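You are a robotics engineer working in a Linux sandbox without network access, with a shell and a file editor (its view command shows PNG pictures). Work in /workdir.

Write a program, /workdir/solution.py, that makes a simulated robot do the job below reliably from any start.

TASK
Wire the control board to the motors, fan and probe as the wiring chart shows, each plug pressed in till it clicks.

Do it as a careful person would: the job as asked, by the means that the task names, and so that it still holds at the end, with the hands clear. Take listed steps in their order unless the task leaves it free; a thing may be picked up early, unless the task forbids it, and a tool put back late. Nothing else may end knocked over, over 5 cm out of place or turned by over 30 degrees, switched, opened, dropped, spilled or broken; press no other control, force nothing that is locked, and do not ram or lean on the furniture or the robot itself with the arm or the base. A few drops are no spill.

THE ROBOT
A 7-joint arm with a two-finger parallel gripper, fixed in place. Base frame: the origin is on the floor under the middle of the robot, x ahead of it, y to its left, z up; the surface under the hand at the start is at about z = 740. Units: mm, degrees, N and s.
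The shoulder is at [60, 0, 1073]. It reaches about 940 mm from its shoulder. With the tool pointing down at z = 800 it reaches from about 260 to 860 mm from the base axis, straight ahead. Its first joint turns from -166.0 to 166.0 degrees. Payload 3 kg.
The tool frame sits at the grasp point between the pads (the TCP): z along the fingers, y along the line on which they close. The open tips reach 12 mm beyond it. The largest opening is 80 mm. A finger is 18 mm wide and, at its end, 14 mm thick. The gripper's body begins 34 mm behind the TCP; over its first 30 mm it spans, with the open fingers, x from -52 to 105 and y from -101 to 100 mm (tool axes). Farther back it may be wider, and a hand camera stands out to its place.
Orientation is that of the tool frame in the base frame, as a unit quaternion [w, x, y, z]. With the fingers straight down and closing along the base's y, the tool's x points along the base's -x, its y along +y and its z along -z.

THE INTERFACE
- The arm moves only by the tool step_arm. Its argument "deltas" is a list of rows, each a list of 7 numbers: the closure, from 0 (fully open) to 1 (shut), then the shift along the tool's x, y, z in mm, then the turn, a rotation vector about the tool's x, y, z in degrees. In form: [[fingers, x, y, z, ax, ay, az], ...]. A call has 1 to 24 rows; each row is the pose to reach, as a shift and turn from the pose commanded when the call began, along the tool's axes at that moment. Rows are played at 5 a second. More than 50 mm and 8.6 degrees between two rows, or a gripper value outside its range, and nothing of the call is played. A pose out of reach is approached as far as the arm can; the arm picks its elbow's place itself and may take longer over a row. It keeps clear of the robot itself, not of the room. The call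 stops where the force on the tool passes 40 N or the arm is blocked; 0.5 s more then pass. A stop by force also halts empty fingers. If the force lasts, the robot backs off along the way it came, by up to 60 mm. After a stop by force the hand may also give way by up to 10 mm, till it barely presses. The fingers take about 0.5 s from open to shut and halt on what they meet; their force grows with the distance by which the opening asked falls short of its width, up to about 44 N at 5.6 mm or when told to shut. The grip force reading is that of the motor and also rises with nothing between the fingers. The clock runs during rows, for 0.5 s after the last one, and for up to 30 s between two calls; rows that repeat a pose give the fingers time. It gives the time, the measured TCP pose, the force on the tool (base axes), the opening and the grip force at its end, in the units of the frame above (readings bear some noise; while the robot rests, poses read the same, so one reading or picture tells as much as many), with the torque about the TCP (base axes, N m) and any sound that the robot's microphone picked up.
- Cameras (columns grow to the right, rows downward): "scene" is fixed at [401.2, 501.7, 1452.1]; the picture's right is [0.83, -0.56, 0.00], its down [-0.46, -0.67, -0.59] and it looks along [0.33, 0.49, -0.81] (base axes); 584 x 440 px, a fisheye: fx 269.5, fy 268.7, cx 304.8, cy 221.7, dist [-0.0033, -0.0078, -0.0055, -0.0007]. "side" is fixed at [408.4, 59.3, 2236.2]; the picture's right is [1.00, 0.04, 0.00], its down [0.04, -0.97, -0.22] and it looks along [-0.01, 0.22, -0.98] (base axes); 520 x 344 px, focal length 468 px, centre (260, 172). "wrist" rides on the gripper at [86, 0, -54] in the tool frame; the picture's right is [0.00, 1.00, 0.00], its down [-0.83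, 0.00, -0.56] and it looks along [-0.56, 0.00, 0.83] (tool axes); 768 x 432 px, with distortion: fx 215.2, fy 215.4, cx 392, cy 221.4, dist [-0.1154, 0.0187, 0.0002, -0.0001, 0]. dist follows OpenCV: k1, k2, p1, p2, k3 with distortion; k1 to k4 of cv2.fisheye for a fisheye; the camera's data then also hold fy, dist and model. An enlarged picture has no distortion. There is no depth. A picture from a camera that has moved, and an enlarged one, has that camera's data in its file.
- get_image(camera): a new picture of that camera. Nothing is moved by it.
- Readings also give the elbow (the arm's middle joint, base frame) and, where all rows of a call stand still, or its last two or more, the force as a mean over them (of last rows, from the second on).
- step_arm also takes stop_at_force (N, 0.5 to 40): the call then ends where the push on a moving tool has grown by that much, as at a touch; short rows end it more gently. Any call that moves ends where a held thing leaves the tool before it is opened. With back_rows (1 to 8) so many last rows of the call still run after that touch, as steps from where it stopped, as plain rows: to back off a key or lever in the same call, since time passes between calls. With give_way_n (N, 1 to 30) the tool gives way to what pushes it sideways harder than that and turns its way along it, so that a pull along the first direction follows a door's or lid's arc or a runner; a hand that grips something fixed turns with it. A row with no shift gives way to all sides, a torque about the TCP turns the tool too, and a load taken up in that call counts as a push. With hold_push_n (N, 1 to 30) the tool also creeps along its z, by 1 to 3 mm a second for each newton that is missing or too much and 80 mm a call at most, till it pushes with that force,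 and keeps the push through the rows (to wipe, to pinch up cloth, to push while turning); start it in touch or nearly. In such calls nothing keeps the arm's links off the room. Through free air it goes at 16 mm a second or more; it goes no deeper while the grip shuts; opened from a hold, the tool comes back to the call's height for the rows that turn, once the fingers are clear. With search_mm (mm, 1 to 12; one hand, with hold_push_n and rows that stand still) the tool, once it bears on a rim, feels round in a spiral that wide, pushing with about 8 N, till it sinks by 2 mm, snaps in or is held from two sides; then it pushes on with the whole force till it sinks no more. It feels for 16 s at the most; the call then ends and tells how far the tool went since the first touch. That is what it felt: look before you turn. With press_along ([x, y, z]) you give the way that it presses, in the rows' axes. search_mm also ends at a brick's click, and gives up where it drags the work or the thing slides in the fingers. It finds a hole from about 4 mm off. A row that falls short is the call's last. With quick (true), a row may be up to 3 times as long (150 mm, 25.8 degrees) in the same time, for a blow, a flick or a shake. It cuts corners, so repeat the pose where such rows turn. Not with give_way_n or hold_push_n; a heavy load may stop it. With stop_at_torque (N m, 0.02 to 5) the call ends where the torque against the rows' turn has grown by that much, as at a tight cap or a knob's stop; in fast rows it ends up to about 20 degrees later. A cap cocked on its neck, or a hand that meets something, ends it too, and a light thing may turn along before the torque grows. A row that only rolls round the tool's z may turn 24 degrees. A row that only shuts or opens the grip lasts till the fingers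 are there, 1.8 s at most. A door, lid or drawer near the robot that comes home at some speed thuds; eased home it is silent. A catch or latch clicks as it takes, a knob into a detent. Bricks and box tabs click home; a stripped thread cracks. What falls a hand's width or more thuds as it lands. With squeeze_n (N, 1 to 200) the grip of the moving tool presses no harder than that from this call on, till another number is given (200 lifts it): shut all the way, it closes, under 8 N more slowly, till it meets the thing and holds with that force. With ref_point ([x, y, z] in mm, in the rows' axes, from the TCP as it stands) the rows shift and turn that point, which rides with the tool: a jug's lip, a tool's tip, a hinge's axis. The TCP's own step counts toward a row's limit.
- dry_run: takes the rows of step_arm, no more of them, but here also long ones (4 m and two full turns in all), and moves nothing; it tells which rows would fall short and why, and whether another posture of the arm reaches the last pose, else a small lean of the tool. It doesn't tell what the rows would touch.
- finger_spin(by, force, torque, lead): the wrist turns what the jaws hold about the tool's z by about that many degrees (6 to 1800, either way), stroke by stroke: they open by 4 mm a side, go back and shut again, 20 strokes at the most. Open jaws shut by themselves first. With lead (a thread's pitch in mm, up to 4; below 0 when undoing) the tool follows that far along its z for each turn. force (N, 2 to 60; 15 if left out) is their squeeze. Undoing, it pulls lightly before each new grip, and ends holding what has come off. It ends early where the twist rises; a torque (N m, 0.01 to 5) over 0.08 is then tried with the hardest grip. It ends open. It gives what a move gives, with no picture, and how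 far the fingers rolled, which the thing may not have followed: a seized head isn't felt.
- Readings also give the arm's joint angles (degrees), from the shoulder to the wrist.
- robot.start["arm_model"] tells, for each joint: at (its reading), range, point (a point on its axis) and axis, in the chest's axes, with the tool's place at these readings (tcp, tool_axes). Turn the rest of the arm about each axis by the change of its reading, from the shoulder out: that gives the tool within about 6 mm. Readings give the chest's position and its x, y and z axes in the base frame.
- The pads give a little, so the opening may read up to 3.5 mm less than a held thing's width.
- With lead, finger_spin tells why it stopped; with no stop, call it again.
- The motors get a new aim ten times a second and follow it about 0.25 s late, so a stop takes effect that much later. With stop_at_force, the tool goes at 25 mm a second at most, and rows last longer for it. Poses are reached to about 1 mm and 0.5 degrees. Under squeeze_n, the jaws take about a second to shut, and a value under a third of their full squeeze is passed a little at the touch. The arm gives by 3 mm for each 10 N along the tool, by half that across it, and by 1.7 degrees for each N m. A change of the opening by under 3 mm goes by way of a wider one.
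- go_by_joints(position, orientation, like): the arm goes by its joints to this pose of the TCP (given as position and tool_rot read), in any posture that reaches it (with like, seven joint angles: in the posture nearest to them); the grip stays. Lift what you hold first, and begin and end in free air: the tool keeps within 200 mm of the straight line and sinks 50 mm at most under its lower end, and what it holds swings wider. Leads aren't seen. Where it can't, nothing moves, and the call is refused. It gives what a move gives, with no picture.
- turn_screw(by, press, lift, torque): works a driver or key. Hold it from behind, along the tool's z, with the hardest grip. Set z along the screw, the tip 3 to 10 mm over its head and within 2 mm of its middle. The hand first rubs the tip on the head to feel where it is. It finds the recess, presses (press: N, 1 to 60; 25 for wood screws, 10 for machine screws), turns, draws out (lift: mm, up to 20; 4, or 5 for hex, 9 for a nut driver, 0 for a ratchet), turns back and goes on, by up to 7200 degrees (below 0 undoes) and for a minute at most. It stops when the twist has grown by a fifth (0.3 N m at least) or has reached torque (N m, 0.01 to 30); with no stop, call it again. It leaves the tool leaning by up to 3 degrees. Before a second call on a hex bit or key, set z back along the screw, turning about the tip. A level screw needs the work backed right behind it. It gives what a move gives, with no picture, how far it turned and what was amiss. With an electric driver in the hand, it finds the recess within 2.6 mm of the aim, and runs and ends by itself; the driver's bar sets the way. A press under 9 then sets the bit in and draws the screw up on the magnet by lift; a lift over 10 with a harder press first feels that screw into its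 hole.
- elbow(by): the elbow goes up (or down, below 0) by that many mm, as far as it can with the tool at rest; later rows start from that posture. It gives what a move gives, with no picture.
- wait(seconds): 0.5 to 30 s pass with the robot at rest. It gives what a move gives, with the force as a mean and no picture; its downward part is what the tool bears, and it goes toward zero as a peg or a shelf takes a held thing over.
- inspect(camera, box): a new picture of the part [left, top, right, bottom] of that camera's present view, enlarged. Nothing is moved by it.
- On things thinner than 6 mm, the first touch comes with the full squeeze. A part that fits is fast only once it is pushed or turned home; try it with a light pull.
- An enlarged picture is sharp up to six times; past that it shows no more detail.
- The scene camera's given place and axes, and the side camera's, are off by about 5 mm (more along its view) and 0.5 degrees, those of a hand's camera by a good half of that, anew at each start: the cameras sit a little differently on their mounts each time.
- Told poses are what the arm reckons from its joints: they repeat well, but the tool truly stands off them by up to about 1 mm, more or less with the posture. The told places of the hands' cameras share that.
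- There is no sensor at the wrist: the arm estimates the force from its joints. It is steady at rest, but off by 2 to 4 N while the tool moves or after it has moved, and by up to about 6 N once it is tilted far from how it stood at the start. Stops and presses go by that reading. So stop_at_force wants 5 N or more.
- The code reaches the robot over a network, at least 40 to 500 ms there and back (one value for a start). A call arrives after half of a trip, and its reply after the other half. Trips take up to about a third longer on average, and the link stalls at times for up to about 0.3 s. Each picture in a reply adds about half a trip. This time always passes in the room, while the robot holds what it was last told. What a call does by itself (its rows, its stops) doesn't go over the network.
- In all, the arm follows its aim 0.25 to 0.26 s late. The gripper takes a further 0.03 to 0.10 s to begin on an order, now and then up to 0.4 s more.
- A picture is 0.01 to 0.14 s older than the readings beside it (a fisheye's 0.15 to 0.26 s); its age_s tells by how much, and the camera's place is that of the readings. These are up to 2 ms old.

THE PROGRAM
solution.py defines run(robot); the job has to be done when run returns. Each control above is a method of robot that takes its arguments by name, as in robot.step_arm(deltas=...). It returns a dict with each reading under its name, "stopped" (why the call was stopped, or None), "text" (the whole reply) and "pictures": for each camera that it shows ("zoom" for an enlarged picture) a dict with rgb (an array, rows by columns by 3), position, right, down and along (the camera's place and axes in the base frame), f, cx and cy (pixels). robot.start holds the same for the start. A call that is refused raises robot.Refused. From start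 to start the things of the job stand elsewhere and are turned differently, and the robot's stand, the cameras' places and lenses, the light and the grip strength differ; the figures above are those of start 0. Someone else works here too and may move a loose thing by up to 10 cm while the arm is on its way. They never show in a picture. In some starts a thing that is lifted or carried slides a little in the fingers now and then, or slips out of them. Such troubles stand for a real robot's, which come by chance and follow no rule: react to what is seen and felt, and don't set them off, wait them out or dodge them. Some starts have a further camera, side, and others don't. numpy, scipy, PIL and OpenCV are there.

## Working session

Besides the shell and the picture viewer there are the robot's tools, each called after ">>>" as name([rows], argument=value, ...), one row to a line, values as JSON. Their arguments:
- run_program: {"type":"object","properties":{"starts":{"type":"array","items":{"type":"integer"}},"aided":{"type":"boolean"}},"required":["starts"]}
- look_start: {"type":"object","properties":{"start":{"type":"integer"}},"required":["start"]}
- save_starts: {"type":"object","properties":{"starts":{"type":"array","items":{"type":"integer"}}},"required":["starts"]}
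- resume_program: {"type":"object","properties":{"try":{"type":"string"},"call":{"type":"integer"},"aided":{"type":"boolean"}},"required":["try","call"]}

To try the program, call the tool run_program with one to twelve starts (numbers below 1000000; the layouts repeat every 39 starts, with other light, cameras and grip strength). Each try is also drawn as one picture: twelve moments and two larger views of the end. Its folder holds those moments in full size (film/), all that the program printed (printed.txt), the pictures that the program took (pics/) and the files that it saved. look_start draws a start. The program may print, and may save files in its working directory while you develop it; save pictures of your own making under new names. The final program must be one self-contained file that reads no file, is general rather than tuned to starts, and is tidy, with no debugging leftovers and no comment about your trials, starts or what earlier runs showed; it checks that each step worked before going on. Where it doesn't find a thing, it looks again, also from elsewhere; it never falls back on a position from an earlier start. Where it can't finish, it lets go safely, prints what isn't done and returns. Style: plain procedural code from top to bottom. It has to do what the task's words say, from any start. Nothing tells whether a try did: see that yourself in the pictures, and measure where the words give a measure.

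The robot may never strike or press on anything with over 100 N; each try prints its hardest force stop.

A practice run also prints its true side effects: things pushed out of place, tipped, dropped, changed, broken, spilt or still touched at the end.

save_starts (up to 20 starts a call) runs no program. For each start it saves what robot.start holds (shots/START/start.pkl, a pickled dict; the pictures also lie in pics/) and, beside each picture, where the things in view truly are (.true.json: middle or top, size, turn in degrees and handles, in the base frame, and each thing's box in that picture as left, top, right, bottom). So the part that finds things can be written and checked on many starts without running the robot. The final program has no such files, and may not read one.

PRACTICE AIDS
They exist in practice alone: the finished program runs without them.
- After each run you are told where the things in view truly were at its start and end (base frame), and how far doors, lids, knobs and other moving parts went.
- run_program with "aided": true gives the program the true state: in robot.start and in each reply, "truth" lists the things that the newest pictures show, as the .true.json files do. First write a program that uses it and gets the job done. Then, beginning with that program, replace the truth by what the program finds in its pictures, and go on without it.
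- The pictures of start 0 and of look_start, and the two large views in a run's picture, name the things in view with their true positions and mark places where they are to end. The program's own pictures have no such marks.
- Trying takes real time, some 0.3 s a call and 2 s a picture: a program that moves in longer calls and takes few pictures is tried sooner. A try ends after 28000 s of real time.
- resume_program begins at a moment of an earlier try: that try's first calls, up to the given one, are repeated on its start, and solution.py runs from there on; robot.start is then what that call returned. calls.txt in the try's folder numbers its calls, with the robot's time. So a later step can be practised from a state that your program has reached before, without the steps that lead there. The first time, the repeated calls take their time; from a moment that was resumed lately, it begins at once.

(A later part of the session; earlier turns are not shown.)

```bash
cd /workdir && sed -n 420,700p src/d_work.py
```

```text
        # The cable arches over a finger, which has to come out from under it before the hand rises.
        pose = shifted(pose, -pose[1][:, 2] * [85, 85, 0])
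        glide(robot, [shifted(pose, UP * 45 - pose[1][:, 2] * 10)], 13)
    glide(robot, [shifted(pose, UP * 60 - pose[1][:, 2] * 10)], 16)
    raised = at_level((pose[0], tool_axes(heading_of(pose), -20)), max(pose[0][2], state["table"] + 220))
    follow(robot, [raised if strain(raised) < 30 else hoist(300)])
    set_fingers(robot, 80)


# ---------------------------------------------------------------- moving a lead whose plug cannot be gripped

def anchor_of(name):
    """Where the lead is plugged in, or None."""
    return next((seat_of(name, part)[0] for part in ("rail", "board") if (name, part) in state["plugged"]), None)


def cable_lengths(points, anchor):
    """How much cable there is at least between the anchor and each of the lead's points."""
    tree, straight = cKDTree(points[:, :2]), length(points - anchor)
    along = dijkstra(tree.sparse_distance_matrix(tree, 9), indices=straight.argmin()) + straight.min()
    return np.where(np.isfinite(along), np.maximum(along, straight), straight)


def cable_grasp(tables, name, anchor):
    """The best free place to pinch the cable, far from the anchor or else near an end: (pose, opening, how far).
    The tool's x points along the cable, toward that end."""
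    points, thick = lead_points(tables, name)
    if len(points) < 30:
        raise Trouble("the lead is not in sight")
    far = length(points - points.mean(0)) + 150 if anchor is None else cable_lengths(points, anchor)
    firm, loose = [fixtures()], [fixtures()]
    for other in set(NAMES) - {name}:
        spots, plugs = lead_points(tables, other)
        firm.append(spots[plugs | (anchor_of(other) is not None)][::3] + UP * 2)
        loose.append(spots[::3] + UP * 2)
    choices = []
    for k in np.unique(points[:, :2] // 9, axis=0, return_index=True)[1]:
        near = length(points - points[k]) < 14
        if near.sum() < 25 or thick[near].any() or far[k] < 60:
            continue
        middle = points[near].mean(0)
        way = np.linalg.svd(points[near] - middle)[2][0]
        way *= np.sign(way @ (far[near] @ (points[near] - middle)))
        obstacles = np.vstack([*firm, points[thick | (length(points - middle) > 30)]])
        for skew, deep in grid([0, -25, 25, -45, 45], [7, 3]).reshape(-1, 2):
            pose = np.r_[middle[:2], max(middle[2] - deep, state["table"]) + 12], tool_axes(bearing(-way) + skew, 0)
            opening = 13 + 0.4 * abs(skew)
            room = min(hand_room(pose, firm[0]), finger_room(pose, obstacles, 0, opening))
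            if room > 1.5 and abs(way[2]) < 0.7:
                room = min(room, finger_room(pose, np.vstack(loose), 0, opening))
                merit = far[k] / 12 + 30 * (far[k] > 110) + min(room, 8) + 15 * (room > 1.5) - abs(skew) / 12 + deep / 3
                choices.append((merit - 20 * len(misses_at(name, pose[0])), pose, opening, far[k]))
    for _, pose, opening, reach in sorted(choices, key=lambda choice: -choice[0])[:60]:
        if strain(shifted(pose, UP * 90)) < 4 and strain(pose) < 4:
            return pose, opening, reach
    raise Trouble("the cable cannot be reached")


def free_lane(table, name, pitch):
    """Tool poses that lay a hanging lead down, outward, in the freest strip beside the board."""
    others = into(state["board"], table["points"][table["tint"] != NAMES.index(name)])

    def freedom(lane):
        return min(box_gap([((170, lane[1], -99), (470, lane[1], 99))], others * [lane[0], 1, 1]), 70) - abs(lane[1] + 20) / 8

    side, y = max(grid([-1, 1], range(-100, 61, 10)).reshape(-1, 2), key=freedom)
    course = [outstretched(out_of(state["board"], [side * x, y, high - BOARD_MOUTH_Z]), ahead() + side * 70, pitch)
              for x, high in ((200, 380), (200, 260), (260, 190), (330, 120), (370, 22))]
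    return course[:-1] + [(course[-1][0], tool_axes(ahead() + side * 70, pitch))]


def tethered(pose, anchor, reach):
    """The pose, drawn toward the anchor where a cable of that reach would be taut."""
    if anchor is None or length(pose[0] - anchor) < reach:
        return pose
    return anchor + unit(pose[0] - anchor) * reach, pose[1]


def lay_down(robot, table):
    """Lay the held lead out where there is room: away from its socket if one end is plugged in."""
    name, pitch, reach = (state["held"][key] for key in ("name", "pitch", "reach"))
    anchor = anchor_of(name)
    DBG("LAYDOWN", name)
    glide(robot, [tethered(shifted(tool_pose(), UP * 50), anchor, reach)], 15)
    if anchor is None:
        course = [hoist(400), *free_lane(table, name, pitch)]
    else:
        # A lead that has sprung back from where it was laid is bent farther outward.
        angle, overbend = parking(name, table)[1], side_of(name) * 30 * (len(state["parkings"][name]) % 3)
        state["parkings"][name].append(angle)
        DBG("SHIFT to", state["parkings"][name])
        plug = parked(name, angle)
        place = anchor + unit(plug[0] - anchor) * min(reach, 257 if (name, "rail") in state["plugged"] else 215)
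        end = np.r_[place[:2], state["table"] + 22], tool_axes(bearing(-plug[1][:, 0]) + overbend, pitch)
        raised = tethered(shifted(end, UP * 70 + (anchor - place) * 0.12), anchor, reach)
        course = [tethered(shifted(between(tool_pose(), raised, 0.5), UP * 25), anchor, reach), raised, end]
    follow(robot, course[:-1], course[-1:])
    state["misses"][name] = []
    glide(robot, course[-1:], 10, stop_at_force=9)


def take_cable(robot, name):
    """Pinch the lead by its cable."""
    tables = [overview(robot, variant) for variant in (1, 2, 0)][::-1]
    pose, opening, reach = cable_grasp(tables, name, anchor_of(name))
    DBG("SHIFT", name, into(state["board"], pose[0]) + [0, 0, 28], wrapped(bearing(pose[1][:, 0]) - ahead()), opening)
    state["misses"][name].append((pose[0], 0))
    follow(robot, [shifted(pose, UP * 90)], [pose])
    set_fingers(robot, opening)
    reach_down(robot, pose, opening)
    set_fingers(robot, 0)
    if not 2 < held_width() < 9:
        raise Trouble("the cable was missed")
    take_hold(name, min(reach - 8, 215))


def lead_in_way(name, part, table):
    """The loose lead that keeps the fingers from the plug, or else the plug's own lead."""
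    for other in NAMES:
        if other != name and not {(other, "rail"), (other, "board")} <= state["plugged"]:
            without = {key: table[key][table["tint"] != NAMES.index(other)] for key in ("points", "tops", "tint", "depth")}
            if grasp_options(name, part, without):
                return other
    return name


def take_up(robot, name, table):
    """Grip a lead to lay it elsewhere: by a plug where one is free, else by the cable."""
    options = grasp_options(name, "table", table)
    if options:
        pick(robot, name, "table", options)
    else:
        take_cable(robot, name)


# ---------------------------------------------------------------- the job

def latched():
    """How many plugs are latched, going by the sounds that they make as they go in and come out."""
    return state["heard"].count("snap") - state["heard"].count("pop")


def plug_signs(picture, tint, name, part):
    """How much of a seated plug's place shows its colour, and how much of the strip at the socket's mouth and of the
    barer front corner shows any lead's. Glare tells nothing against a plug."""
    seat = seat_of(name, part)
    face = 5 * np.sign(into(seat, camera_of(picture)[0])[2])

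    def share(mask, along, across):
        return sample(mask, project(picture, out_of(seat, grid(along, across, [face])))).mean()

    body = share(tint == NAMES.index(name), range(-9, 2), range(-4, 5))
    if share((tint < 0) & (picture["rgb"].max(2) > 245), range(-9, 2), range(-4, 5)) > 0.6:
        return max(body, 0.3), 1, 1
    corners = [share(tint >= 0, (5, 6, 7), side * np.linspace(1.5, PLUG_WIDTH[name] / 2 - 2, 4)) for side in (-1, 1)]
    return body, share(tint >= 0, (7.4, 8, 8.6), range(-4, 5)), min(corners) if part == "board" else 1


def look_at_sockets(robot):
    """The ends whose plugs show in their sockets in one view, those that show in both, and those that seem home."""
    signs = {end: [] for end in ENDS}
    for part, x, swivel, pitch, distance in (("board", 0, 25, 15, 205), ("board", 0, -25, 15, 205),
                                             ("rail", -100, 0, -8, 250), ("rail", 100, 0, -8, 250)):
        go_look(robot, out_of(state[part], [x, -15, 0]), ahead() + swivel, pitch, distance)
        picture = photo(robot, [around(seat_of(name, part)[0], 25) for name in NAMES])
        DBGKEEP("check", picture, part)
        tint = tints(picture["rgb"])
        for name in NAMES:
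            signs[name, part].append(plug_signs(picture, tint, name, part))
    body, mouth, corner = np.array(list(signs.values())).T
    present = body.max(0) > 0.25
    verdicts = present, body.min(0) > 0.45, present & (mouth.max(0) > 0.2) & (corner.min(0) > 0.6)
    return [{end for end, holds in zip(ENDS, verdict) if holds} for verdict in verdicts]


def check_sockets(robot):
    """Forget the plugs that do not seem home; where more were heard to come out, also those under most suspicion.
    A pull that took a plug from the board may have loosened the lead's other plug too, so that is seated anew."""
    present, standing, home = look_at_sockets(robot)
    DBG("CHECK loose", state["plugged"] - home, "absent", state["plugged"] - present)
    if latched() >= len(state["plugged"]):
        home |= {end for end in state["plugged"] & present if state["suspicion"][end] < 0}
    kept = (state["plugged"] & home) - {(name, "rail") for name, _ in state["plugged"] - home}
    state["plugged"] = set(sorted(kept, key=state["suspicion"].get)[:latched()])
    state["standing"] = standing - state["plugged"]
    DBG("CHECK kept", len(state["plugged"]), latched(), state["standing"] or "")


def next_end(table, ends):
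    """Which open end comes next: a loosened plug or a begun lead first, inner leads before outer ones, and the
    board's front row last."""
    ends = [end for end in ends if end in state["standing"] and end in state["suspicion"]] or ends
    names = [name for name in NAMES if (name, "rail") in ends or (name, "board") in ends]
    names = [name for name in names if any(end[0] == name for end in state["plugged"])] or names
    names = [name for name in names if not BOARD_SOCKETS[name][1]] or names
    names.sort(key=lambda name: -abs(state["rail places"][name]))
    choices = [(name, "rail" if (name, "rail") in ends else "board") for name in {side_of(n): n for n in names}.values()]
    return max(choices, key=lambda end: (bool(grasp_options(*end, table)), parking(end[0], table)[0]))


def connect(robot, name, part, table):
    """One attempt at an end of a lead. Where its plug cannot be gripped for that, a lead is taken up to make room.
    Only the board takes a plug edgewise, so a lead that lies on its side reaches the rail by way of the board."""
    if state["sideways"][name] > 1 and (name, "board") not in state["plugged"]:
        part = "board"
    options, standing = grasp_options(name, part, table), (name, part) in state["standing"]
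    DBG("PICK", name, part, [(into(state["board"], p[0])[:2], round(wrapped(bearing(p[1][:, 0]) - ahead()))) for p in rough_plugs(table, name)], len(options))
    if standing and not misses_at(name, seat_of(name, part)[0]):
        draw_out(robot, name, part, 4)
    elif (name, "board") in state["plugged"] and len(misses_at(name, seat_of(name, "board")[0])) < 2:
        draw_out(robot, name, "board", 0)
        carry_to_rail(robot, name, table)
    elif not options:
        return take_up(robot, lead_in_way(name, part, table), table)
    elif part == "board":
        pick(robot, name, part, options)
        carry_to_board(robot, name)
    else:
        pick(robot, name, part, options)
        carry_to_rail(robot, name, table)
    if not press_home(robot, name, part):
        raise Trouble("the plug did not click")
    state["plugged"].add((name, part))
    # A plug that comes out unseen is most likely the newest, and least likely one that has just been seated anew.
    state["suspicion"][name, part] = state["reply"]["clock"] * (-1 if standing else 1)
    press_flush(robot, name, part)
    let_go(robot)


def attempt(step, robot, *details):
    """Run a step. False where it did not work out."""
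    try:
        step(robot, *details)
    except (Trouble, robot.Refused, ValueError, cv2.error) as trouble:
        print(f"Setback: {trouble}")
        DBG("TROUBLE", trouble)
        DBGPIC(robot, "trouble")
        return False
    return True


def open_ends():
    return [end for end in ENDS if end not in state["plugged"] and state["attempts"][end[0]] < ATTEMPTS_PER_LEAD]


def take_turn(robot):
    """Empty the hand, check the sockets where there is doubt, and make one attempt at the next open end."""
    doubt = state["closure"] or state["standing"] or latched() < len(state["plugged"]) or not open_ends()
    if state["closure"]:
        let_go(robot)
    DBGSTATE()
    if doubt:
        check_sockets(robot)
    state["finished"] = not open_ends()
    if open_ends():
        table = overview(robot, 0)
        name, part = next_end(table, open_ends())
        state["attempts"][name] += 1
        attempt(connect, robot, name, part, table)
        if state["held"]:
            lay_down(robot, table)


def run(robot):
    robot = DBGRobot(robot)
    begin(robot)
    surveyed = attempt(survey, robot) or attempt(survey, robot)
    if surveyed and any(attempt(read_wiring, robot, *view) for view in CHART_VIEWS):
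        for _ in range(ATTEMPTS_PER_LEAD * len(NAMES)):
            attempt(take_turn, robot)
            if state["finished"]:
                break
    if state["closure"]:
        attempt(let_go, robot)
    undone = [f"the {name} lead at the {part}" for name, part in ENDS if (name, part) not in state["plugged"]]
    print("Not plugged in: " + ", ".join(undone) if undone else "All twelve plugs clicked home.")
```

```bash
cd /workdir && cat src/a_base.py src/dbg.py src/devrun.py
```

```text
"""Wire the control board to the motors, the fan and the probe as the wiring chart shows.

The hand camera finds the sockets of the board and of the rail that carries the devices, and reads the chart and the
labels. Each lead is then plugged in at the rail, laid out, picked up by its other plug and plugged in at the board.
A plug counts once it is heard to click, and all sockets are looked at before the job ends.
"""
import cv2
import numpy as np
from scipy import ndimage
from scipy.optimize import least_squares, linear_sum_assignment
from scipy.sparse.csgraph import dijkstra
from scipy.spatial import cKDTree
from scipy.spatial.transform import Rotation

UP = np.array([0.0, 0.0, 1.0])
TABLE_Z = 740.0

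# The parts, in mm. A frame is (origin, axes); for the board and the rail, x runs to the right and y away
# from the robot, and the origin lies amid the row of socket mouths.
BOARD_MOUTH_Z, RAIL_MOUTH_Z = 28.0, 36.0
BOARD_SOCKETS = {"X": (-45, 0), "Y": (-15, 0), "Z": (15, 0), "FEED": (45, 0), "FAN": (-58, -40), "PROBE": (58, -40)}
PLUG_WIDTH = {"X": 15, "Y": 15, "Z": 15, "FEED": 15, "FAN": 11, "PROBE": 13}
NAMES = list(BOARD_SOCKETS)
ENDS = [(name, part) for name in NAMES for part in ("rail", "board")]
PLUG_THICKNESS = 10
LEAD_HUES = np.array([3, 20, 46, 134, 220, 272])
ROUNDING = 0.8
PAD_GIVE = 0.9
RAIL_SOCKETS = ((-180, 11), (-108, 15), (-36, 15), (36, 15), (108, 15), (180, 13))
LEANS = {"rail": (25, 15, 35, 45), "board": (45, 48, 51), "table": (15, 0, 30)}
HAND_BOXES = (((-20, -101, -50), (20, 101, -34)), ((-32, -103, -105), (32, 103, -45)), ((-52, -15, -90), (-20, 15, -46)),
              ((70, -15, -85), (106, 15, -49)), ((30, -15, -105), (106, 15, -65)), ((-55, -55, -260), (55, 55, -105)))
CHART_VIEWS = ((0, 25, 420), (70, 34, 400), (-70, 34, 400), (0, 18, 470))
PRESSES = ((18, 4), (20, 0), (24, 7))
ATTEMPTS_PER_LEAD = 14

state = {}


class Trouble(Exception):
    """A step did not work out."""


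# ---------------------------------------------------------------- geometry

def unit(v):
    v = np.asarray(v, float)
    return v / np.maximum(np.linalg.norm(v, axis=-1, keepdims=True), 1e-9)


def length(v):
    return np.linalg.norm(v, axis=-1)


def turned(rotvec):
    return Rotation.from_rotvec(rotvec, degrees=True).as_matrix()


def turn_of(axes):
    return Rotation.from_matrix(axes).as_rotvec(degrees=True)


def bearing(v):
    return float(np.degrees(np.arctan2(v[1], v[0])))


def toward(angle):
    return np.array([np.cos(np.radians(angle)), np.sin(np.radians(angle)), 0.0])


def wrapped(angle):
    return (angle + 180) % 360 - 180


def out_of(frame, points):
    return frame[0] + np.asarray(points, float) @ frame[1].T


def into(frame, points):
    return (np.asarray(points, float) - frame[0]) @ frame[1]


def chained(outer, inner):
    return out_of(outer, inner[0]), outer[1] @ inner[1]


def inverse(frame):
    return -frame[0] @ frame[1], frame[1].T


def shifted(frame, by):
    return frame[0] + by, frame[1]


def at_level(frame, z):
    return np.r_[frame[0][:2], z], frame[1]


def between(a, b, share):
    return a[0] + (b[0] - a[0]) * share, a[1] @ turned(turn_of(a[1].T @ b[1]) * share)


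def apart(a, b, shifts, turn):
    """Whether two frames differ by more than the shifts along the first one's axes, or by more than the turn."""
    return length(into(a, b[0]) / shifts) > 1 or length(turn_of(a[1].T @ b[1])) > turn


def tool_axes(heading, pitch):
    """The hand camera looks toward the heading; a positive pitch swings the fingers that way too."""
    return turned(UP * heading) @ turned([0, 180 - pitch, 0])


def grid(*ranges):
    return np.stack(np.meshgrid(*ranges, indexing="ij"), -1).astype(float)


# ---------------------------------------------------------------- cameras

def camera_of(picture, mount_error=None):
    """The camera's frame; the hand camera's is reckoned from the tool, with its calibration."""
    axes = np.array([picture["right"], picture["down"], picture["along"]]).T
    if "tool" not in picture:
        return np.array(picture["position"], float), axes
    error = state["mount_error"] if mount_error is None else mount_error
    return chained((picture["tool"][0], axes), (state["mount"][0] @ state["mount"][1] + error[:3], turned(error[3:6])))


def project(picture, points, camera=None):
    """Pixels of points in the base frame; what lies behind the lens falls far outside the picture."""
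    seen = into(camera or camera_of(picture), points)
    flat = seen[..., :2] / np.maximum(seen[..., 2:], 1e-3)
    r = length(flat)[..., None] + 1e-9
    k = picture.get("dist")
    if picture.get("model") == "fisheye":
        t = np.arctan(r)
        flat = flat * t * (1 + k[0] * t ** 2 + k[1] * t ** 4 + k[2] * t ** 6 + k[3] * t ** 8) / r
    elif k is not None:
        r = np.minimum(r, 5)
        flat = flat * (1 + k[0] * r ** 2 + k[1] * r ** 4 + k[4] * r ** 6)
    pixels = flat * [picture["f"], picture.get("fy", picture["f"])] + [picture["cx"], picture["cy"]]
    return np.where(seen[..., 2:] > 1, np.clip(pixels, -9999, 9999), -9999)


def ray_through(picture, pixel):
    """The direction in which a pixel of an enlarged picture lies."""
    return unit(camera_of(picture)[1] @ np.r_[(pixel - [picture["cx"], picture["cy"]]) / picture["f"], 1])


def in_view(picture, pixels, rim=1):
    rows, columns = picture["rgb"].shape[:2]
    return ((pixels >= rim) & (pixels <= np.array([columns, rows]) - 1 - rim)).all(-1)


def sample(image, pixels):
    return ndimage.map_coordinates(np.asarray(image, np.float32), [pixels[..., 1], pixels[..., 0]], order=1)


def unwarp(picture, points):
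    pixels = project(picture, points).astype(np.float32)
    return cv2.remap(picture["rgb"], pixels[..., 0], pixels[..., 1], cv2.INTER_LINEAR)


def blurred(image, sigma):
    return cv2.GaussianBlur(np.asarray(image, np.float32), (0, 0), sigma)


def photo(robot, points=None):
    """A picture from the hand: the whole view, or enlarged around the points."""
    if points is None:
        return dict(listen(robot.get_image(camera="wrist"))["pictures"]["wrist"], tool=tool_pose())
    lens = state["lens"]
    size = np.array(lens["rgb"].shape[1::-1])
    pixels = np.clip(project(lens, np.reshape(points, (-1, 3)), chained(tool_pose(), state["mount"])), 0, size)
    half = size / 2 * np.clip((np.ptp(pixels, axis=0) / size).max(), 1 / 6, 1)
    middle = np.clip((pixels.min(0) + pixels.max(0)) / 2, half, size - half)
    box = [int(v) for v in np.r_[middle - half, middle + half]]
    return dict(listen(robot.inspect(camera="wrist", box=box))["pictures"]["zoom"], tool=tool_pose())


def around(point, reach):
    return point + np.vstack([np.eye(3), -np.eye(3)]) * reach


def view_pose(target, heading, pitch, distance):
    """The tool pose that has the target well in view, beside the fingers."""
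    axes = tool_axes(heading, pitch)
    return target - axes @ (state["mount"][0] + unit([-0.45, 0, 0.89]) * distance), axes


# ---------------------------------------------------------------- the arm

def arm_poses(angles):
    """For rows of joint angles: the tool's places and axes, and the joints' places and axes."""
    model = state["arm"]
    axes = np.tile(np.eye(3), (len(angles), 1, 1))
    offset = np.tile(state["chest"], (len(angles), 1))
    places, ways = [], []
    for turn, point, way in zip(np.radians(angles - model["at"]).T, np.array(model["point"]), unit(model["axis"])):
        places.append(axes @ point + offset)
        ways.append(axes @ way)
        cross, turn = np.cross(np.eye(3), way), turn[:, None, None]
        axes = axes @ (np.eye(3) + np.sin(turn) * cross + (1 - np.cos(turn)) * (cross @ cross))
        offset = places[-1] - axes @ point
    return axes @ model["tcp"] + offset, axes @ np.transpose(model["tool_axes"]), np.stack(places, 1), np.stack(ways, 1)


def jacobians(tcp, places, ways):
    return np.concatenate([np.cross(ways, tcp[:, None] - places) / 300, ways], 2).transpose(0, 2, 1)


def locking(angles, tcp, places, ways):
    """A cost for postures that leave the tool a way in which it can hardly move; the force reading fails there."""
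    jacobian = jacobians(tcp, places, ways)
    freedom = np.trace(np.linalg.inv(jacobian @ jacobian.transpose(0, 2, 1) + 1e-6 * np.eye(6)), axis1=1, axis2=2) ** -0.5
    return (0.055 / freedom) ** 2 + (angles[:, 3] > 70) * (0.11 / freedom) ** 4


def joint_room(angles):
    limits = np.array(state["arm"]["range"])
    return np.minimum(angles - limits[:, 0], limits[:, 1] - angles).min(-1)


def solve_arm(pose, angles, slack):
    """Joint angles that reach the pose, sought from each row: within the limits, the elbow up and off the mast."""
    for _ in range(20):
        tcp, axes, places, ways = arm_poses(angles)
        miss = np.c_[(pose[0] - tcp) / 300, np.radians(turn_of(pose[1] @ axes.transpose(0, 2, 1)))]
        if np.abs(miss).max() < 3e-4:
            break
        jacobian = jacobians(tcp, places, ways)
        square = jacobian @ jacobian.transpose(0, 2, 1) + 1e-3 * np.eye(6)
        step = np.degrees(jacobian.transpose(0, 2, 1) @ np.linalg.solve(square, miss[..., None]))[..., 0]
        angles = angles + step * np.minimum(1, 25 / np.abs(step).max(1, keepdims=True).clip(1e-9))
    middle = np.mean(state["arm"]["range"], 1)
    angles = wrapped(angles - middle) + middle
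    x, y, z = places[:, 3].T + 3 * slack
    upright = (z > TABLE_Z + 280) & (x > np.where(y > 0, -70, -150)) & (np.abs(angles[:, 2]) < 95 + slack)
    unfolded = (angles[:, 3] > 30) & (angles[:, 3] < 165 + slack)
    return angles[(np.abs(miss).max(1) < 2e-3) & (joint_room(angles) > 3 - slack) & upright & unfolded]


def postures(pose):
    """An even spread of the postures that reach the pose, and how awkward each is."""
    azimuth, chance = bearing(pose[0] - state["chest"]), np.random.default_rng(0)
    angles = solve_arm(pose, chance.uniform([azimuth - 90, -10, -70, 50, -160, -20, -200],
                                            [azimuth + 90, 80, 70, 150, 160, 100, 110], (100, 7)), 20)
    if len(angles):
        angles = solve_arm(pose, chance.choice(angles, 300) + chance.normal(0, 20, (300, 7)), 0)
    if not len(angles):
        return angles, np.zeros(0)
    tcp, _, places, ways = arm_poses(angles)
    behind = np.maximum(0, np.where(places[:, 3, 1] > 0, 100, 20) - places[:, 3, 0])
    cost = (12 / joint_room(angles)) ** 2 + locking(angles, tcp, places, ways) + (angles[:, 2] / 80) ** 2 + (behind / 90) ** 2
    kept = []
    for k in np.argsort(cost):
        if length(angles[kept] - angles[k]).min(initial=99) > 13:
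            kept.append(k)
    return angles[kept], cost[kept]


def strain(pose):
    """How awkward the best posture for the pose is; 99 where there is none."""
    return postures(pose)[1].min(initial=99)


def move_costs(a, b, first, second, usual):
    """For each pair of postures at two poses: a cost for the joints' travel, and for straying near the table."""
    change = second - first[:, None]
    usual += 0.15 * length(b[0] - a[0]) + 0.4 * length(turn_of(a[1].T @ b[1]))
    cost = 0.5 + (length(change) / usual) ** 2
    for share in (0.2, 0.5, 0.8):
        place, axes = between(a, b, share)
        angles = (first[:, None] + change * share).reshape(-1, 7)
        tcp, tool, places, ways = arm_poses(angles)
        cost += locking(angles, tcp, places, ways).reshape(cost.shape) / 3
        stray = length((tcp - place) * [1, 1, 2]) + 60 * length(tool[:, 2] - axes[2])
        cost += (stray.reshape(cost.shape) / (20 + 0.5 * max(0, place[2] - TABLE_Z - 80))) ** 4
    return cost


def plan_moves(poses, later=()):
    """The smoothest run of postures from here through the poses and the later ones; clear of the table, the arm
    may change its posture on the spot. Returns the (pose, posture) steps, without the later ones."""
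    stops = [tool_pose(), tool_pose(), *poses, *later]
    layers = [(joint_angles()[None], 0)] + [postures(pose) for pose in stops[1:]]
    layer_of = np.concatenate([np.full(len(layer[0]), k) for k, layer in enumerate(layers)])
    links = [(0, 2)] + [(k - 1, k) for k in range(1, len(stops))]
    links += [(k, k) for k in range(1, len(stops)) if stops[k][0][2] > TABLE_Z + 65]
    graph = np.zeros((len(layer_of), len(layer_of)))
    for a, b in links:
        costs = move_costs(stops[a], stops[b], layers[a][0], layers[b][0], 150 if a < b == 2 else 60)
        graph[np.ix_(layer_of == a, layer_of == b)] = costs + layers[b][1]
    total, previous = dijkstra(graph, indices=0, return_predecessors=True)
    total[layer_of < len(stops) - 1] = np.inf
    angles, node, steps = np.vstack([layer[0] for layer in layers]), total.argmin(), []
    while node > 0:
        if layer_of[node] < len(poses) + 2:
            steps.insert(0, (stops[layer_of[node]], angles[node]))
        node = previous[node]
    DBG("plan", total.min(), len(poses), len(steps))
    return steps


def listen(reply):
    state["heard"] += str(reply.get("heard", ""))
    DBGLISTEN(reply)
    return reply


def note(reply):
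    state["reply"] = listen(reply)
    DBGREPLY(reply)
    if state["held"] and abs(held_width() - state["held"]["width"]) > 1.5:
        state["held"] = None
        raise Trouble("the lead slipped from the fingers")
    return reply


def tool_pose():
    reply = state["reply"]
    return np.array(reply["position"], float), Rotation.from_quat(np.roll(reply["tool_rot"], -1)).as_matrix()


def joint_angles():
    return np.array(state["reply"]["joint angles"], float)


def swing_to(robot, pose, posture, splits=3):
    """One move by the joints. Where the arm finds no way, it is made in halves, and a short one in a straight line."""
    orientation = np.roll(Rotation.from_matrix(pose[1]).as_quat(), 1)
    try:
        note(robot.go_by_joints(position=pose[0].tolist(), orientation=orientation.tolist(), like=posture.tolist()))
    except robot.Refused:
        DBG("REFUSED", np.round(posture))
        if splits and np.abs(posture - joint_angles()).max() > 35:
            halfway = (posture + joint_angles()) / 2
            tcp, axes, _, _ = arm_poses(halfway[None])
            swing_to(robot, (tcp[0], axes[0]), halfway, splits - 1)
            swing_to(robot, pose, posture, splits - 1)
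        else:
            glide(robot, [pose])
    if apart(pose, tool_pose(), 15, 15):
        raise Trouble("the arm was stopped on its way")


def follow(robot, poses, later=()):
    """Go through the poses by the joints, in postures that suit the later ones too."""
    steps = plan_moves(poses, later)
    if not steps:
        raise Trouble("a place is out of reach")
    for pose, posture in steps:
        swing_to(robot, pose, posture)


def glide(robot, poses, step=35.0, **options):
    """Move in straight lines through the poses. False where the arm was stopped on the way."""
    here, path = tool_pose(), []
    for a, b in zip([here] + poses, poses):
        count = int(max(length(b[0] - a[0]) / step, length(turn_of(a[1].T @ b[1])) / 7)) + 1
        path += [between(a, b, (k + 1) / count) for k in range(count)]
    for first in range(0, len(path), 24):
        part = path[first:first + 24]
        rows = [[state["closure"], *into(here, place).tolist(), *turn_of(here[1].T @ axes).tolist()] for place, axes in part]
        if note(robot.step_arm(deltas=rows, **options))["stopped"]:
            return False
        here = part[-1]
    return True


def glide_freely(robot, poses, step):
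    if not glide(robot, poses, step):
        raise Trouble("the hand was stopped on its way")


def set_fingers(robot, opening, squeeze=200):
    state["closure"] = 1 - opening / 80
    note(robot.step_arm(deltas=[[state["closure"], 0, 0, 0, 0, 0, 0]] * 2, squeeze_n=squeeze))


def held_width():
    return state["reply"]["gripper_width"] + PAD_GIVE


def go_look(robot, target, heading, pitch, distance):
    """Bring the camera to bear on the target, from a flatter angle where the arm is too short."""
    outward = bearing(target - state["chest"])
    for way, lean in ((heading, 0), (heading, 12), (outward, 12), (outward, 25), (outward, 40)):
        pose = view_pose(target, way, pitch + lean, distance)
        if strain(pose) < 10:
            return follow(robot, [pose])
    raise Trouble("no view of the place")


import pickle
CALLS=[0]; LIMIT=[800]; PICS=[]
def DBG(*a):
    with np.printoptions(precision=1,suppress=True,linewidth=200), open('dbg.txt','a') as f:
        print(f"[{CALLS[0]} {state['reply'].get('clock')}]",*[round(float(x),2) if isinstance(x,(float,np.floating)) else x for x in a],file=f)
def DBGREPLY(r):
    x={k:v for k,v in r.items() if k not in ('stopped','text','clock','position','tool_rot','wrist_force','mean force','moment','gripper_width','gripper_force','joint angles','elbow',"joints allow a turn about the tool's z of",'chest position','chest axes','pictures','truth')}
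    DBG('   .',into(state['board'],r['position'])+[0,0,28] if 'board' in state else '','F',np.array(r['wrist_force']),'w',r['gripper_width'],np.round(r['joint angles']).astype(int),*(['STOP',r['stopped']] if r['stopped'] else []),*(['EXTRA',x] if x else []))
def DBGLISTEN(r):
    if 'zoom' in (r.get('pictures') or {}) and (CALLS[0]<4 or 'heard' in r or 'heard' in r['text']): DBG('PHOTO SOUND',list(r),r['text'][:400])
def DBGPIC(robot,tag):
    for cam in ('scene','wrist'):
        cv2.imwrite(f's{CALLS[0]:03d}_{tag}.jpg',listen(robot.get_image(camera=cam))['pictures'][cam]['rgb'][...,::-1])
def DBGMAP(im,pictures):
    cv2.imwrite(f'm{CALLS[0]:03d}.jpg',np.ascontiguousarray(im.swapaxes(0,1)[::-1,:,::-1]))
    pickle.dump([dict(p,rgb=cv2.imencode('.png',p['rgb'])[1]) for p in pictures],open(f'o{CALLS[0]:03d}.pkl','wb'))
def DBGKEEP(tag,p,*more):
    pickle.dump((tag,dict(p,rgb=cv2.imencode('.png',p['rgb'])[1]),more),open(f'k{CALLS[0]:03d}_{tag}.pkl','wb'))
def DBGSTATE():
    DBG('STATE'); pickle.dump({k:v for k,v in state.items()},open(f'state{CALLS[0]:03d}.pkl','wb'))
class Limit(BaseException): pass
class DBGRobot:
    def __init__(s,r): s.r=r; s.start=r.start; s.Refused=r.Refused
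    def __getattr__(s,n):
        def f(**k):
            CALLS[0]+=1; s.n=s.__dict__.get('n',0)+1
            if s.n>LIMIT[0]: raise Limit
            return getattr(s.r,n)(**k)
        return f



_run=run
def run(robot):
    try: _run(robot)
    except Limit: print('call limit',len(state['plugged']))
```

```bash
cd /workdir && cat src/b_survey.py src/c_leads.py
```

```text
# ---------------------------------------------------------------- the board and the rail

def mouths_of(part):
    """(frame, plug width) of each socket: x along the mouth, z out of it."""
    if part == "board":
        return [((np.array([x, y, 0.0]), np.eye(3)), PLUG_WIDTH[name]) for name, (x, y) in BOARD_SOCKETS.items()]
    return [((np.array([x, 0.0, 0.0]), turned([90, 0, 0])), width) for x, width in RAIL_SOCKETS]


def board_guesses(picture):
    """Green patches of about the board's size, as (misfit, frame)."""
    cells = grid(np.arange(-300, 950, 2.5), np.arange(-950, 950, 2.5), [TABLE_Z + 18])[:, :, 0]
    red, green, blue = unwarp(picture, cells).astype(np.float32).transpose(2, 0, 1) + 1
    mask = (green > 1.35 * red) & (green > 1.1 * blue) & (blue > 0.9 * red) & (green > 25)
    mask = cv2.morphologyEx(mask.astype(np.uint8), cv2.MORPH_CLOSE, np.ones((5, 5)))
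    guesses = []
    for outline in cv2.findContours(mask, cv2.RETR_EXTERNAL, cv2.CHAIN_APPROX_SIMPLE)[0]:
        corners = cells[outline[:, 0, 1], outline[:, 0, 0], :2].astype(np.float32)
        (x, y), (long, short), angle = cv2.minAreaRect(corners)
        if long < short:
            long, short, angle = short, long, angle + 90
        if toward(angle + 90)[:2] @ [x, y] < 0:
            angle += 180
        misfit = abs(long - 150) + abs(short - 95)
        if misfit < 70:
            middle = np.array([x, y, TABLE_Z + BOARD_MOUTH_Z])
            guesses.append((misfit, (middle + toward(angle + 90) * 27, turned(UP * angle))))
    return guesses


def match_sockets(pictures, part, guess, reach, swivel):
    """Search around the guess for the part's pattern of dark mouths in pale rims: (score, frame)."""
    cells = grid(np.arange(-reach[0] - 185, reach[0] + 186), np.arange(-reach[1] - 70, reach[1] + 71), [0])[:, :, 0]
    facing = mouths_of(part)[0][0][1]
    scores = {width: 0 for width in (11, 13, 15)}
    for picture in pictures:
        red, camera = blurred(picture["rgb"][..., 0], 1.0), camera_of(picture)

        def shade(x, y):
            return sample(red, project(picture, out_of(guess, cells + facing @ [x, y, 0]), camera))

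        long_sides = np.min([shade(x, y) for x in (-3, 3) for y in (-6, 6)], 0)
        for width in scores:
            rim = np.min([long_sides, shade(-width / 2 - 0.4, 0), shade(width / 2 + 0.4, 0)], 0)
            hole = np.max([shade(x * (width / 2 - 3), y) for x in (-1, 1) for y in (-1.5, 1.5)], 0)
            scores[width] += np.clip((rim - hole) / (rim + hole + 20), 0, 0.4) / len(pictures)
    best = 0.0, guess
    shifts = grid(np.arange(-reach[0], reach[0] + 1), np.arange(-reach[1], reach[1] + 1), [0]).reshape(-1, 3)
    for angle in np.arange(-swivel, swivel + 0.1, 0.4):
        axes = turned(UP * angle)
        total = sum(sample(scores[width], (shifts + axes @ mouth[0] - cells[0, 0])[:, 1::-1])
                    for mouth, width in mouths_of(part)) / 6
        if total.max() > best[0]:
            best = float(total.max()), chained(guess, (shifts[total.argmax()], axes))
    return best


def mouth_edges(picture, part, frame, reach):
    """Where the mouths' edges show: model points, their pixels, and weights across the edge (mm per pixel).
    A bright rim makes a mouth look smaller, so a first pass takes its size."""
    light = blurred(picture["rgb"][..., 0], 0.8) ** 2
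    camera = camera_of(picture)
    outward = np.repeat([[1, 0, 0], [-1, 0, 0], [0, 1, 0], [0, -1, 0]], 6, 0)
    along = outward[:, [1, 0, 2]]
    found = [np.zeros((0, 7))]
    for mouth, width in mouths_of(part):
        half = np.array([width / 2 - 1.4, 3.6, 0])
        for steps in np.outer([reach + 0.8, reach], np.linspace(-1, 1, 41)):
            points = out_of(mouth, (outward + along * np.tile(np.linspace(-0.75, 0.75, 6), 4)[:, None]) * half)
            pixels = project(picture, out_of(frame, points[:, None] + (outward @ mouth[1].T)[:, None] * steps[:, None]), camera)
            profile = sample(light, pixels)
            peak = np.gradient(ndimage.gaussian_filter1d(profile, 2, axis=1), axis=1).argmax(1)
            half[:2] += np.clip(np.median(steps[peak].reshape(2, 2, 6).mean(1), 1), -1, 0.6)
        clear = (profile[:, -1] > 1.6 * profile[:, 0] + 100) & (peak > 1) & (peak < 39)
        tangent = project(picture, out_of(frame, points + along @ mouth[1].T * 0.1), camera) - pixels[:, 20]
        across = unit(tangent[:, ::-1] * [1, -1]) * length(out_of(frame, mouth[0]) - camera[0]) / picture["f"]
        if clear.sum() >= 14 and in_view(picture, pixels).all():
            found.append(np.c_[points, pixels[np.arange(24), peak], across][clear])
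    return np.vstack(found)


def edge_misfit(picture, camera, frame, edges):
    return ((project(picture, out_of(frame, edges[:, :3]), camera) - edges[:, 3:5]) * edges[:, 5:]).sum(1)


def nudged(frame, move):
    return chained(frame, (move[:3], turned(UP * move[3])))


def view_of(picture, part):
    """A view is (part, picture, edges of the mouths); the edges are sought ever more closely."""
    frame = match_sockets([picture], part, state[part], (24, 24), 2)[1]
    for reach in (3.0, 2.0, 1.0, 0.5):
        edges = mouth_edges(picture, part, frame, reach)
        fit = least_squares(lambda x: np.r_[edge_misfit(picture, camera_of(picture), nudged(frame, x), edges), x * 0.02],
                            np.zeros(4), loss="soft_l1", f_scale=0.15)
        frame = nudged(frame, fit.x)
    return part, picture, edges


def adjust(views):
    """Fit the parts' frames and the camera's seat on the hand to the views. False where too few are clear."""
    parts = sorted({view[0] for view in views})
    views = [view for view in views if len(view[2]) >= 40]
    if any(sum(view[0] == part for view in views) < 2 for part in parts):
        return False

    def frames(x):
        return {part: nudged(state[part], move) for part, move in zip(parts, x[6:].reshape(-1, 4))}

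    def misfit(x):
        return np.concatenate([edge_misfit(picture, camera_of(picture, x), frames(x)[part], edges)
                               for part, picture, edges in views] + [x[:3] * 0.02, x[3:6] * 0.3, x[6:] * 0.005])

    fit = least_squares(misfit, np.r_[state["mount_error"], np.zeros(4 * len(parts))], loss="soft_l1", f_scale=0.3)
    state.update(frames(fit.x), mount_error=fit.x[:6])
    DBG("adjust", [len(v[2]) for v in views], np.round(np.median(np.abs(fit.fun)), 3), np.round(fit.x[:6], 2))
    return True


def ahead():
    """The bearing from the board to the rail."""
    return bearing(state["board"][1][:, 1])


def confirm_board(robot, guess):
    """Look closely for the board near the guess; that also tells roughly how far the camera sits off along its view."""
    go_look(robot, out_of(guess, [0, -20, 0]), bearing(guess[1][:, 1]), -8, 230)
    picture, matches = photo(robot, out_of(guess, grid([-110, 110], [-85, 45], [0]))), []
    for depth in range(-16, 17, 4):
        state["mount_error"][2] = depth
        matches.append((*match_sockets([picture], "board", guess, (40, 40), 16), depth))
    score, state["board"], state["mount_error"][2] = max(matches, key=lambda match: match[0])
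    DBG("board", round(score, 2), np.round(state["board"][0], 1), np.round(guess[0], 1), state["mount_error"][2])
    if score < 0.18:
        raise Trouble("a green patch is not the board")
    state["views"] = [view_of(picture, "board")]


def find_board(robot):
    pictures = list(robot.start["pictures"].values())
    azimuth = bearing(robot.start["position"])
    for sweep in (0, -40, 40, -80, 80, 0):
        guesses = sorted((guess for picture in pictures for guess in board_guesses(picture)), key=lambda g: g[0])
        if any(attempt(confirm_board, robot, guess) for _, guess in guesses[:3]):
            return
        attempt(go_look, robot, toward(azimuth + sweep) * 520 + UP * TABLE_Z, azimuth + sweep, -15, 380)
        pictures = [photo(robot), robot.get_image(camera="scene")["pictures"]["scene"]]
    raise Trouble("the control board was not found")


def survey(robot):
    """Find the board and the rail, and calibrate the hand camera on their sockets."""
    find_board(robot)
    views = state["views"]
    for looks in (((-70, -40), (0, 15), (90, -40), (160, -15)), ((-30, 12), (30, -25), (95, 10))):
        for swivel, pitch in looks:
            go_look(robot, out_of(state["board"], [0, -20, 0]), ahead() + swivel, pitch, 190)
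            views.append(view_of(photo(robot, out_of(state["board"], grid([-78, 78], [-58, 18], [0]))), "board"))
        if adjust(views):
            break
    else:
        raise Trouble("the board's sockets were not made out")
    guess = shifted(state["board"], toward(ahead()) * 125 + UP * (RAIL_MOUTH_Z - BOARD_MOUTH_Z))
    for pitch, distance in ((20, 220), (12, 190), (27, 250)):
        pictures = []
        for side in (100, -100):
            go_look(robot, out_of(guess, [side, 0, 0]), ahead(), pitch, distance)
            pictures.append(photo(robot, out_of(guess, grid([side - 160, side + 160], [-40, 40], [0]))))
        score, state["rail"] = match_sockets(pictures, "rail", guess, (120, 60), 12)
        DBG("rail", round(score, 2))
        if score > 0.06 and adjust(views + [view_of(picture, "rail") for picture in pictures]):
            break
    else:
        raise Trouble("the rail's sockets were not made out")
    state["table"] = (state["board"][0][2] - BOARD_MOUTH_Z + state["rail"][0][2] - RAIL_MOUTH_Z) / 2
    DBG("frames", np.round(state["board"][0], 2), round(ahead(), 2), np.round(into(state["board"], state["rail"][0]), 2), round(bearing(state["rail"][1][:, 1]) - ahead(), 2))


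def begin(robot):
    start = robot.start
    state.clear()
    state.update(reply=start, arm=start["arm_model"], chest=np.array(start["chest position"], float),
                 mount_error=np.zeros(6), midline=0.0, closure=0.0, heard="", held=None, finished=False,
                 hold=(np.zeros(3), np.eye(3)), plugged=set(), standing=set(), suspicion={},
                 misses={name: [] for name in NAMES}, parkings={name: [] for name in NAMES},
                 sideways=dict.fromkeys(NAMES, 0), attempts=dict.fromkeys(NAMES, 0))
    state["lens"] = start["pictures"].get("wrist") or robot.get_image(camera="wrist")["pictures"]["wrist"]
    state["mount"] = chained(inverse(tool_pose()), camera_of(state["lens"]))


# ---------------------------------------------------------------- seeing the leads
# A plug's frame sits amid its body: x toward the nose, y across its width, z out of its broad face.

def disc(size):
    return cv2.getStructuringElement(cv2.MORPH_ELLIPSE, (size, size))


def depth_in(mask):
    return cv2.distanceTransform(mask.astype(np.uint8), cv2.DIST_L2, cv2.DIST_MASK_PRECISE)


def white_of(rgb):
    """The colour cast of a picture that is mostly grey."""
    grey = np.median(rgb[::4, ::4], (0, 1))
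    return grey / grey.mean()


def tints(rgb, blur=5):
    """For each pixel, the number of the lead whose colour it has, or -1. Outlines lie where the colour has halved."""
    hue, saturation, value = cv2.cvtColor(blurred(rgb / state["white"], 0.8), cv2.COLOR_RGB2HSV).transpose(2, 0, 1)
    overexposed_orange = (cv2.dilate(rgb[..., 0].copy(), disc(5)) > 250) & (hue > 25) & (hue < 57 - 27 * saturation)
    hue = np.where(overexposed_orange, 25, hue)
    off, colourful = np.abs(wrapped(hue[..., None] - state["hues"])), saturation * value
    glossy = (colourful > 22) & (np.abs(hue - 40) > 30)
    mask = ((saturation > 0.23) | glossy) & (colourful > 6) & (off.min(-1) < 22)
    mask &= (depth_in(mask) > blur // 2) & (colourful > 20) | (colourful > 0.5 * cv2.dilate(colourful, disc(blur)))
    return np.where(mask, off.argmin(-1), -1)


def at_height(lens, points, z):
    """Where the rays from the lens through the points reach that height."""
    return lens + (points - lens) * ((z - lens[2]) / (points[..., 2] - lens[2]))[..., None]


def overview(robot, variant):
    """A map of the leads around the board: coloured points 1 mm apart, their lead and how far within it they lie."""
    board = state["board"]
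    level = state["table"] + 5 - board[0][2]
    x, pitch = ((0, -24), (140, 4), (-140, 4))[variant]
    go_look(robot, out_of(board, [x, 20, level]), ahead(), pitch, 420)
    pictures = [photo(robot, out_of(board, grid([-20 * side, 540 * side], [-190, 190], [level]))) for side in (-1, 1)]
    cells = out_of(board, grid(np.arange(-575, 576), np.arange(-186, 230), [level])[:, :, 0])
    second = in_view(pictures[1], project(pictures[1], cells), 3)
    colours = np.where(second[..., None], unwarp(pictures[1], cells), unwarp(pictures[0], cells))
    state["white"] = white_of(colours[200:-200, 50:280])
    lens, tint = camera_of(pictures[0])[0], tints(colours)
    x, y, _ = into(board, at_height(lens, cells, state["table"] + 18)).transpose(2, 0, 1)
    on_board = (np.abs(x) < 82) & (y > -84) & (y < 26)
    tint[on_board & (tint == np.median(tint[on_board]))] = -1
    depth = sum(depth_in(tint == number) for number in range(len(NAMES)))
    tint[cv2.dilate((depth > 12).astype(np.uint8), disc(29)) > 0] = -1
    thick = cv2.dilate((depth > 4).astype(np.uint8), disc(11)) > 0
    tops = cells + UP * np.where(thick, 5, -1)[..., None]
    DBGMAP(colours, pictures)
    maps = {"points": cells, "tops": tops, "tint": tint, "depth": depth, "thick": thick}
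    return {"lens": lens, **{key: values[tint >= 0] for key, values in maps.items()}}


def rough_plugs(table, name):
    """Frames of the thick ends of a lead in the map, off the board and the rail."""
    mine = table["tint"] == NAMES.index(name)
    points, depth = table["points"][mine], table["depth"][mine]
    x, y, _ = into(state["board"], points).T
    left = np.where((np.abs(x) < 92) & (y > -94) & (y < 36) | (np.abs(x) < 245) & (y > 108), 0, depth)
    plugs = []
    while len(plugs) < 4 and left.max(initial=0) > 4:
        middle = points[(length(points - points[left.argmax()]) < 16) & (depth > 3.2)].mean(0)
        distance = length(points - middle)
        ways = unit(middle - points[(distance > 17) & (distance < 38)])
        if len(ways) > 15:
            likeness = ways @ ways[(ways @ ways.T > 0.985).sum(1).argmax()]
            if (likeness > 0.9).sum() > 2 * (likeness < -0.9).sum():
                plugs.append((middle, turned(UP * bearing(ways[likeness > 0.9].mean(0)))))
        left[distance < 25] = 0
    return plugs


def lead_points(tables, name):
    """Points along a lead in space, from maps seen from different places, and which of them lie on a plug."""
    top, *others = tables
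    heights = np.arange(2, 130, 1.5)
    mine = (top["tint"] == NAMES.index(name)) & (top["depth"] > 1.3)
    spots = at_height(top["lens"], top["points"][mine][:, None], state["table"] + heights)
    miss = np.tile(heights * 0.003, (len(spots), 1))
    for table in others:
        seen = cKDTree(table["points"][(table["tint"] == NAMES.index(name)) & (table["depth"] > 1.3)])
        miss += np.minimum(seen.query(at_height(table["lens"], spots, state["table"] + 5))[0], 4)
    miss = ndimage.gaussian_filter1d(miss, 1.5, axis=1)
    found = miss.min(1) < 3
    return spots[np.arange(len(spots)), miss.argmin(1)][found], top["thick"][mine][found]


def plug_sight(picture, name, near):
    """The plug nearest to a point in a picture: a map of the distance from its outline (mm) and the ray to it."""
    camera = camera_of(picture)
    scale = length(near - camera[0]) / picture["f"]
    mask = (tints(picture["rgb"], 7) == NAMES.index(name)).astype(np.uint8)
    cores = depth_in(cv2.morphologyEx(mask, cv2.MORPH_CLOSE, disc(5))) * scale > 3.4
    count, labels, _, middles = cv2.connectedComponentsWithStats(cores.astype(np.uint8))
    if count < 2:
        raise Trouble("no plug shows where it was expected")
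    nearest = 1 + length(middles[1:] - project(picture, near)).argmin()
    colourful = np.ptp(blurred(picture["rgb"] / state["white"], 0.8), axis=2)
    mask &= colourful > 0.22 * np.median(colourful[labels == nearest])
    mask = cv2.medianBlur(cv2.morphologyEx(mask, cv2.MORPH_CLOSE, disc(5)), 5) > 0
    outline = blurred(np.where(mask, 0.5 - depth_in(mask), depth_in(~mask) - 0.5), 1.5) * scale
    return {"picture": picture, "camera": camera, "ray": ray_through(picture, middles[nearest]), "outline": outline}


def plug_edges(width):
    """Points on the body's edges and around the nose's root, the two faces that meet at each, and their rounding."""
    x, y, z = np.eye(3)
    body, root = np.array([10, width / 2, 5]) - ROUNDING, np.array([10, width / 2 - 1.5, 3.5])
    edges = []
    for a, share in grid([-1, 1], np.linspace(-0.85, 0.85, 6)).reshape(-1, 2):
        edges += [((along * share + first * a + second * b) * body, (first * a, second * b), ROUNDING)
                  for along, first, second in ((x, y, z), (y, z, x), (z, x, y)) for b in (-1, 1)]
        edges += [((x + along * share + side * a) * root, (side * a, -x), 0.15) for along, side in ((y, z), (z, y))]
    return [np.array(column) for column in zip(*edges)]


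def hidden_by(low, high, points, rays):
    """Which rays, from the points toward the lens, pass through the box."""
    ends = (np.array([low, high])[:, None, None] - points) / (rays + 1e-9)
    return ends.max(0).min(-1) > np.maximum(ends.min(0).max(-1), 0)


def fit_plug(sights, width, frames, stiffness=1e-3):
    """Fit each frame to the plug's outlines, held back by a stiffness per shift and turn: the best (misfit, frame)."""
    points, faces, rounding = plug_edges(width)
    places, axes = np.array([frame[0] for frame in frames]), np.array([frame[1] for frame in frames])
    moved = np.zeros((len(frames), 6))

    def gaps(points):
        world = places[:, None] + points @ axes.transpose(0, 2, 1)
        pixels = [project(sight["picture"], world, sight["camera"]) for sight in sights]
        return np.hstack([np.where(in_view(sight["picture"], seen), sample(sight["outline"], seen) + rounding, 1.0)
                          for sight, seen in zip(sights, pixels)])

    def on_outline(sight):
        rays = np.einsum("nij,ni->nj", axes, sight["camera"][0] - places)[:, None] - points
        first, second = np.einsum("pfj,npj->fnp", faces, rays) > 0
        hidden = hidden_by([10, 1.5 - width / 2, -3.5], [17, width / 2 - 1.5, 3.5], points, rays)
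        hidden |= hidden_by([-16, -3, -3], [-10, 3, 3], points, rays)
        return np.where(rounding == ROUNDING, (first != second) & ~hidden, first & ~second)

    for tolerance in np.geomspace(3, 0.3, 16):
        gap, used = gaps(points), np.hstack([on_outline(sight) for sight in sights])
        varied = [points + way * 0.1 for way in np.eye(3)] + [points @ turned(way * 0.1).T for way in np.eye(3)]
        slope = np.stack([(gaps(other) - gap) / 0.1 for other in varied], 1)
        weighted = slope * (used / (1 + (gap / tolerance) ** 2) ** 2)[:, None]
        system = weighted @ slope.transpose(0, 2, 1) + np.diag(stiffness + np.repeat([0.02, 0.002], 3))
        step = -np.linalg.solve(system, weighted @ gap[..., None] + (moved * stiffness)[..., None])[..., 0]
        step /= np.maximum(1, np.abs(step / np.repeat([3, 12], 3)).max(1, keepdims=True))
        moved += step
        places, axes = places + np.einsum("nij,nj->ni", axes, step[:, :3]), axes @ turned(step[:, 3:])
    misfit = (np.minimum(np.abs(gaps(points)), 1) * used).sum(1) / used.sum(1)
    ends = grid([13.5, -13], [-1.5, 0, 1.5], [0]).reshape(-1, 3) @ axes.transpose(0, 2, 1) + places[:, None]
    paleness = sum(sample(sight["picture"]["rgb"].min(2), project(sight["picture"], ends)) for sight in sights)
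    misfit += paleness[:, :3].sum(1) < paleness[:, 3:].sum(1)
    best = misfit.argmin()
    return float(misfit[best]), (places[best], axes[best])


def plug_pose(sights, width):
    """The plug's frame from one or more sights: (misfit, frame). It lies flat unless the outlines say otherwise."""
    lens, ray = sights[-1]["camera"][0], sights[-1]["ray"]
    middle = lens + ray * (state["table"] + 5 - lens[2]) / ray[2]
    if len(sights) > 1:
        across = [np.eye(3) - np.outer(sight["ray"], sight["ray"]) for sight in sights]
        middle = np.linalg.solve(sum(across), sum(a @ sight["camera"][0] for a, sight in zip(across, sights)))
    level = np.array([0, 0, 0 if len(sights) > 1 else 1e4, 1e4, 1e4, 0])
    misfit, frame = fit_plug(sights, width, [(middle, turned(UP * yaw)) for yaw in range(0, 360, 20)], level)
    if len(sights) > 1:
        turns = grid(range(0, 360, 36), [-35, 0, 35], [-45, 0, 45, 90]).reshape(-1, 3)
        guesses = [(middle, axes) for axes in Rotation.from_euler("ZYX", turns, degrees=True).as_matrix()]
        free = fit_plug(sights, width, [frame] + guesses * (misfit > 0.15), 1e-4)
        DBG("fit", misfit, free[0], free[1][0], np.degrees(np.arcsin(free[1][1][2, :2])))
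        if free[0] < 0.8 * misfit - 0.03:
            misfit, frame = free
    return misfit, (frame[0], frame[1] * ([1, 1, 1] if frame[1][2, 2] > 0 else [1, -1, -1]))
```

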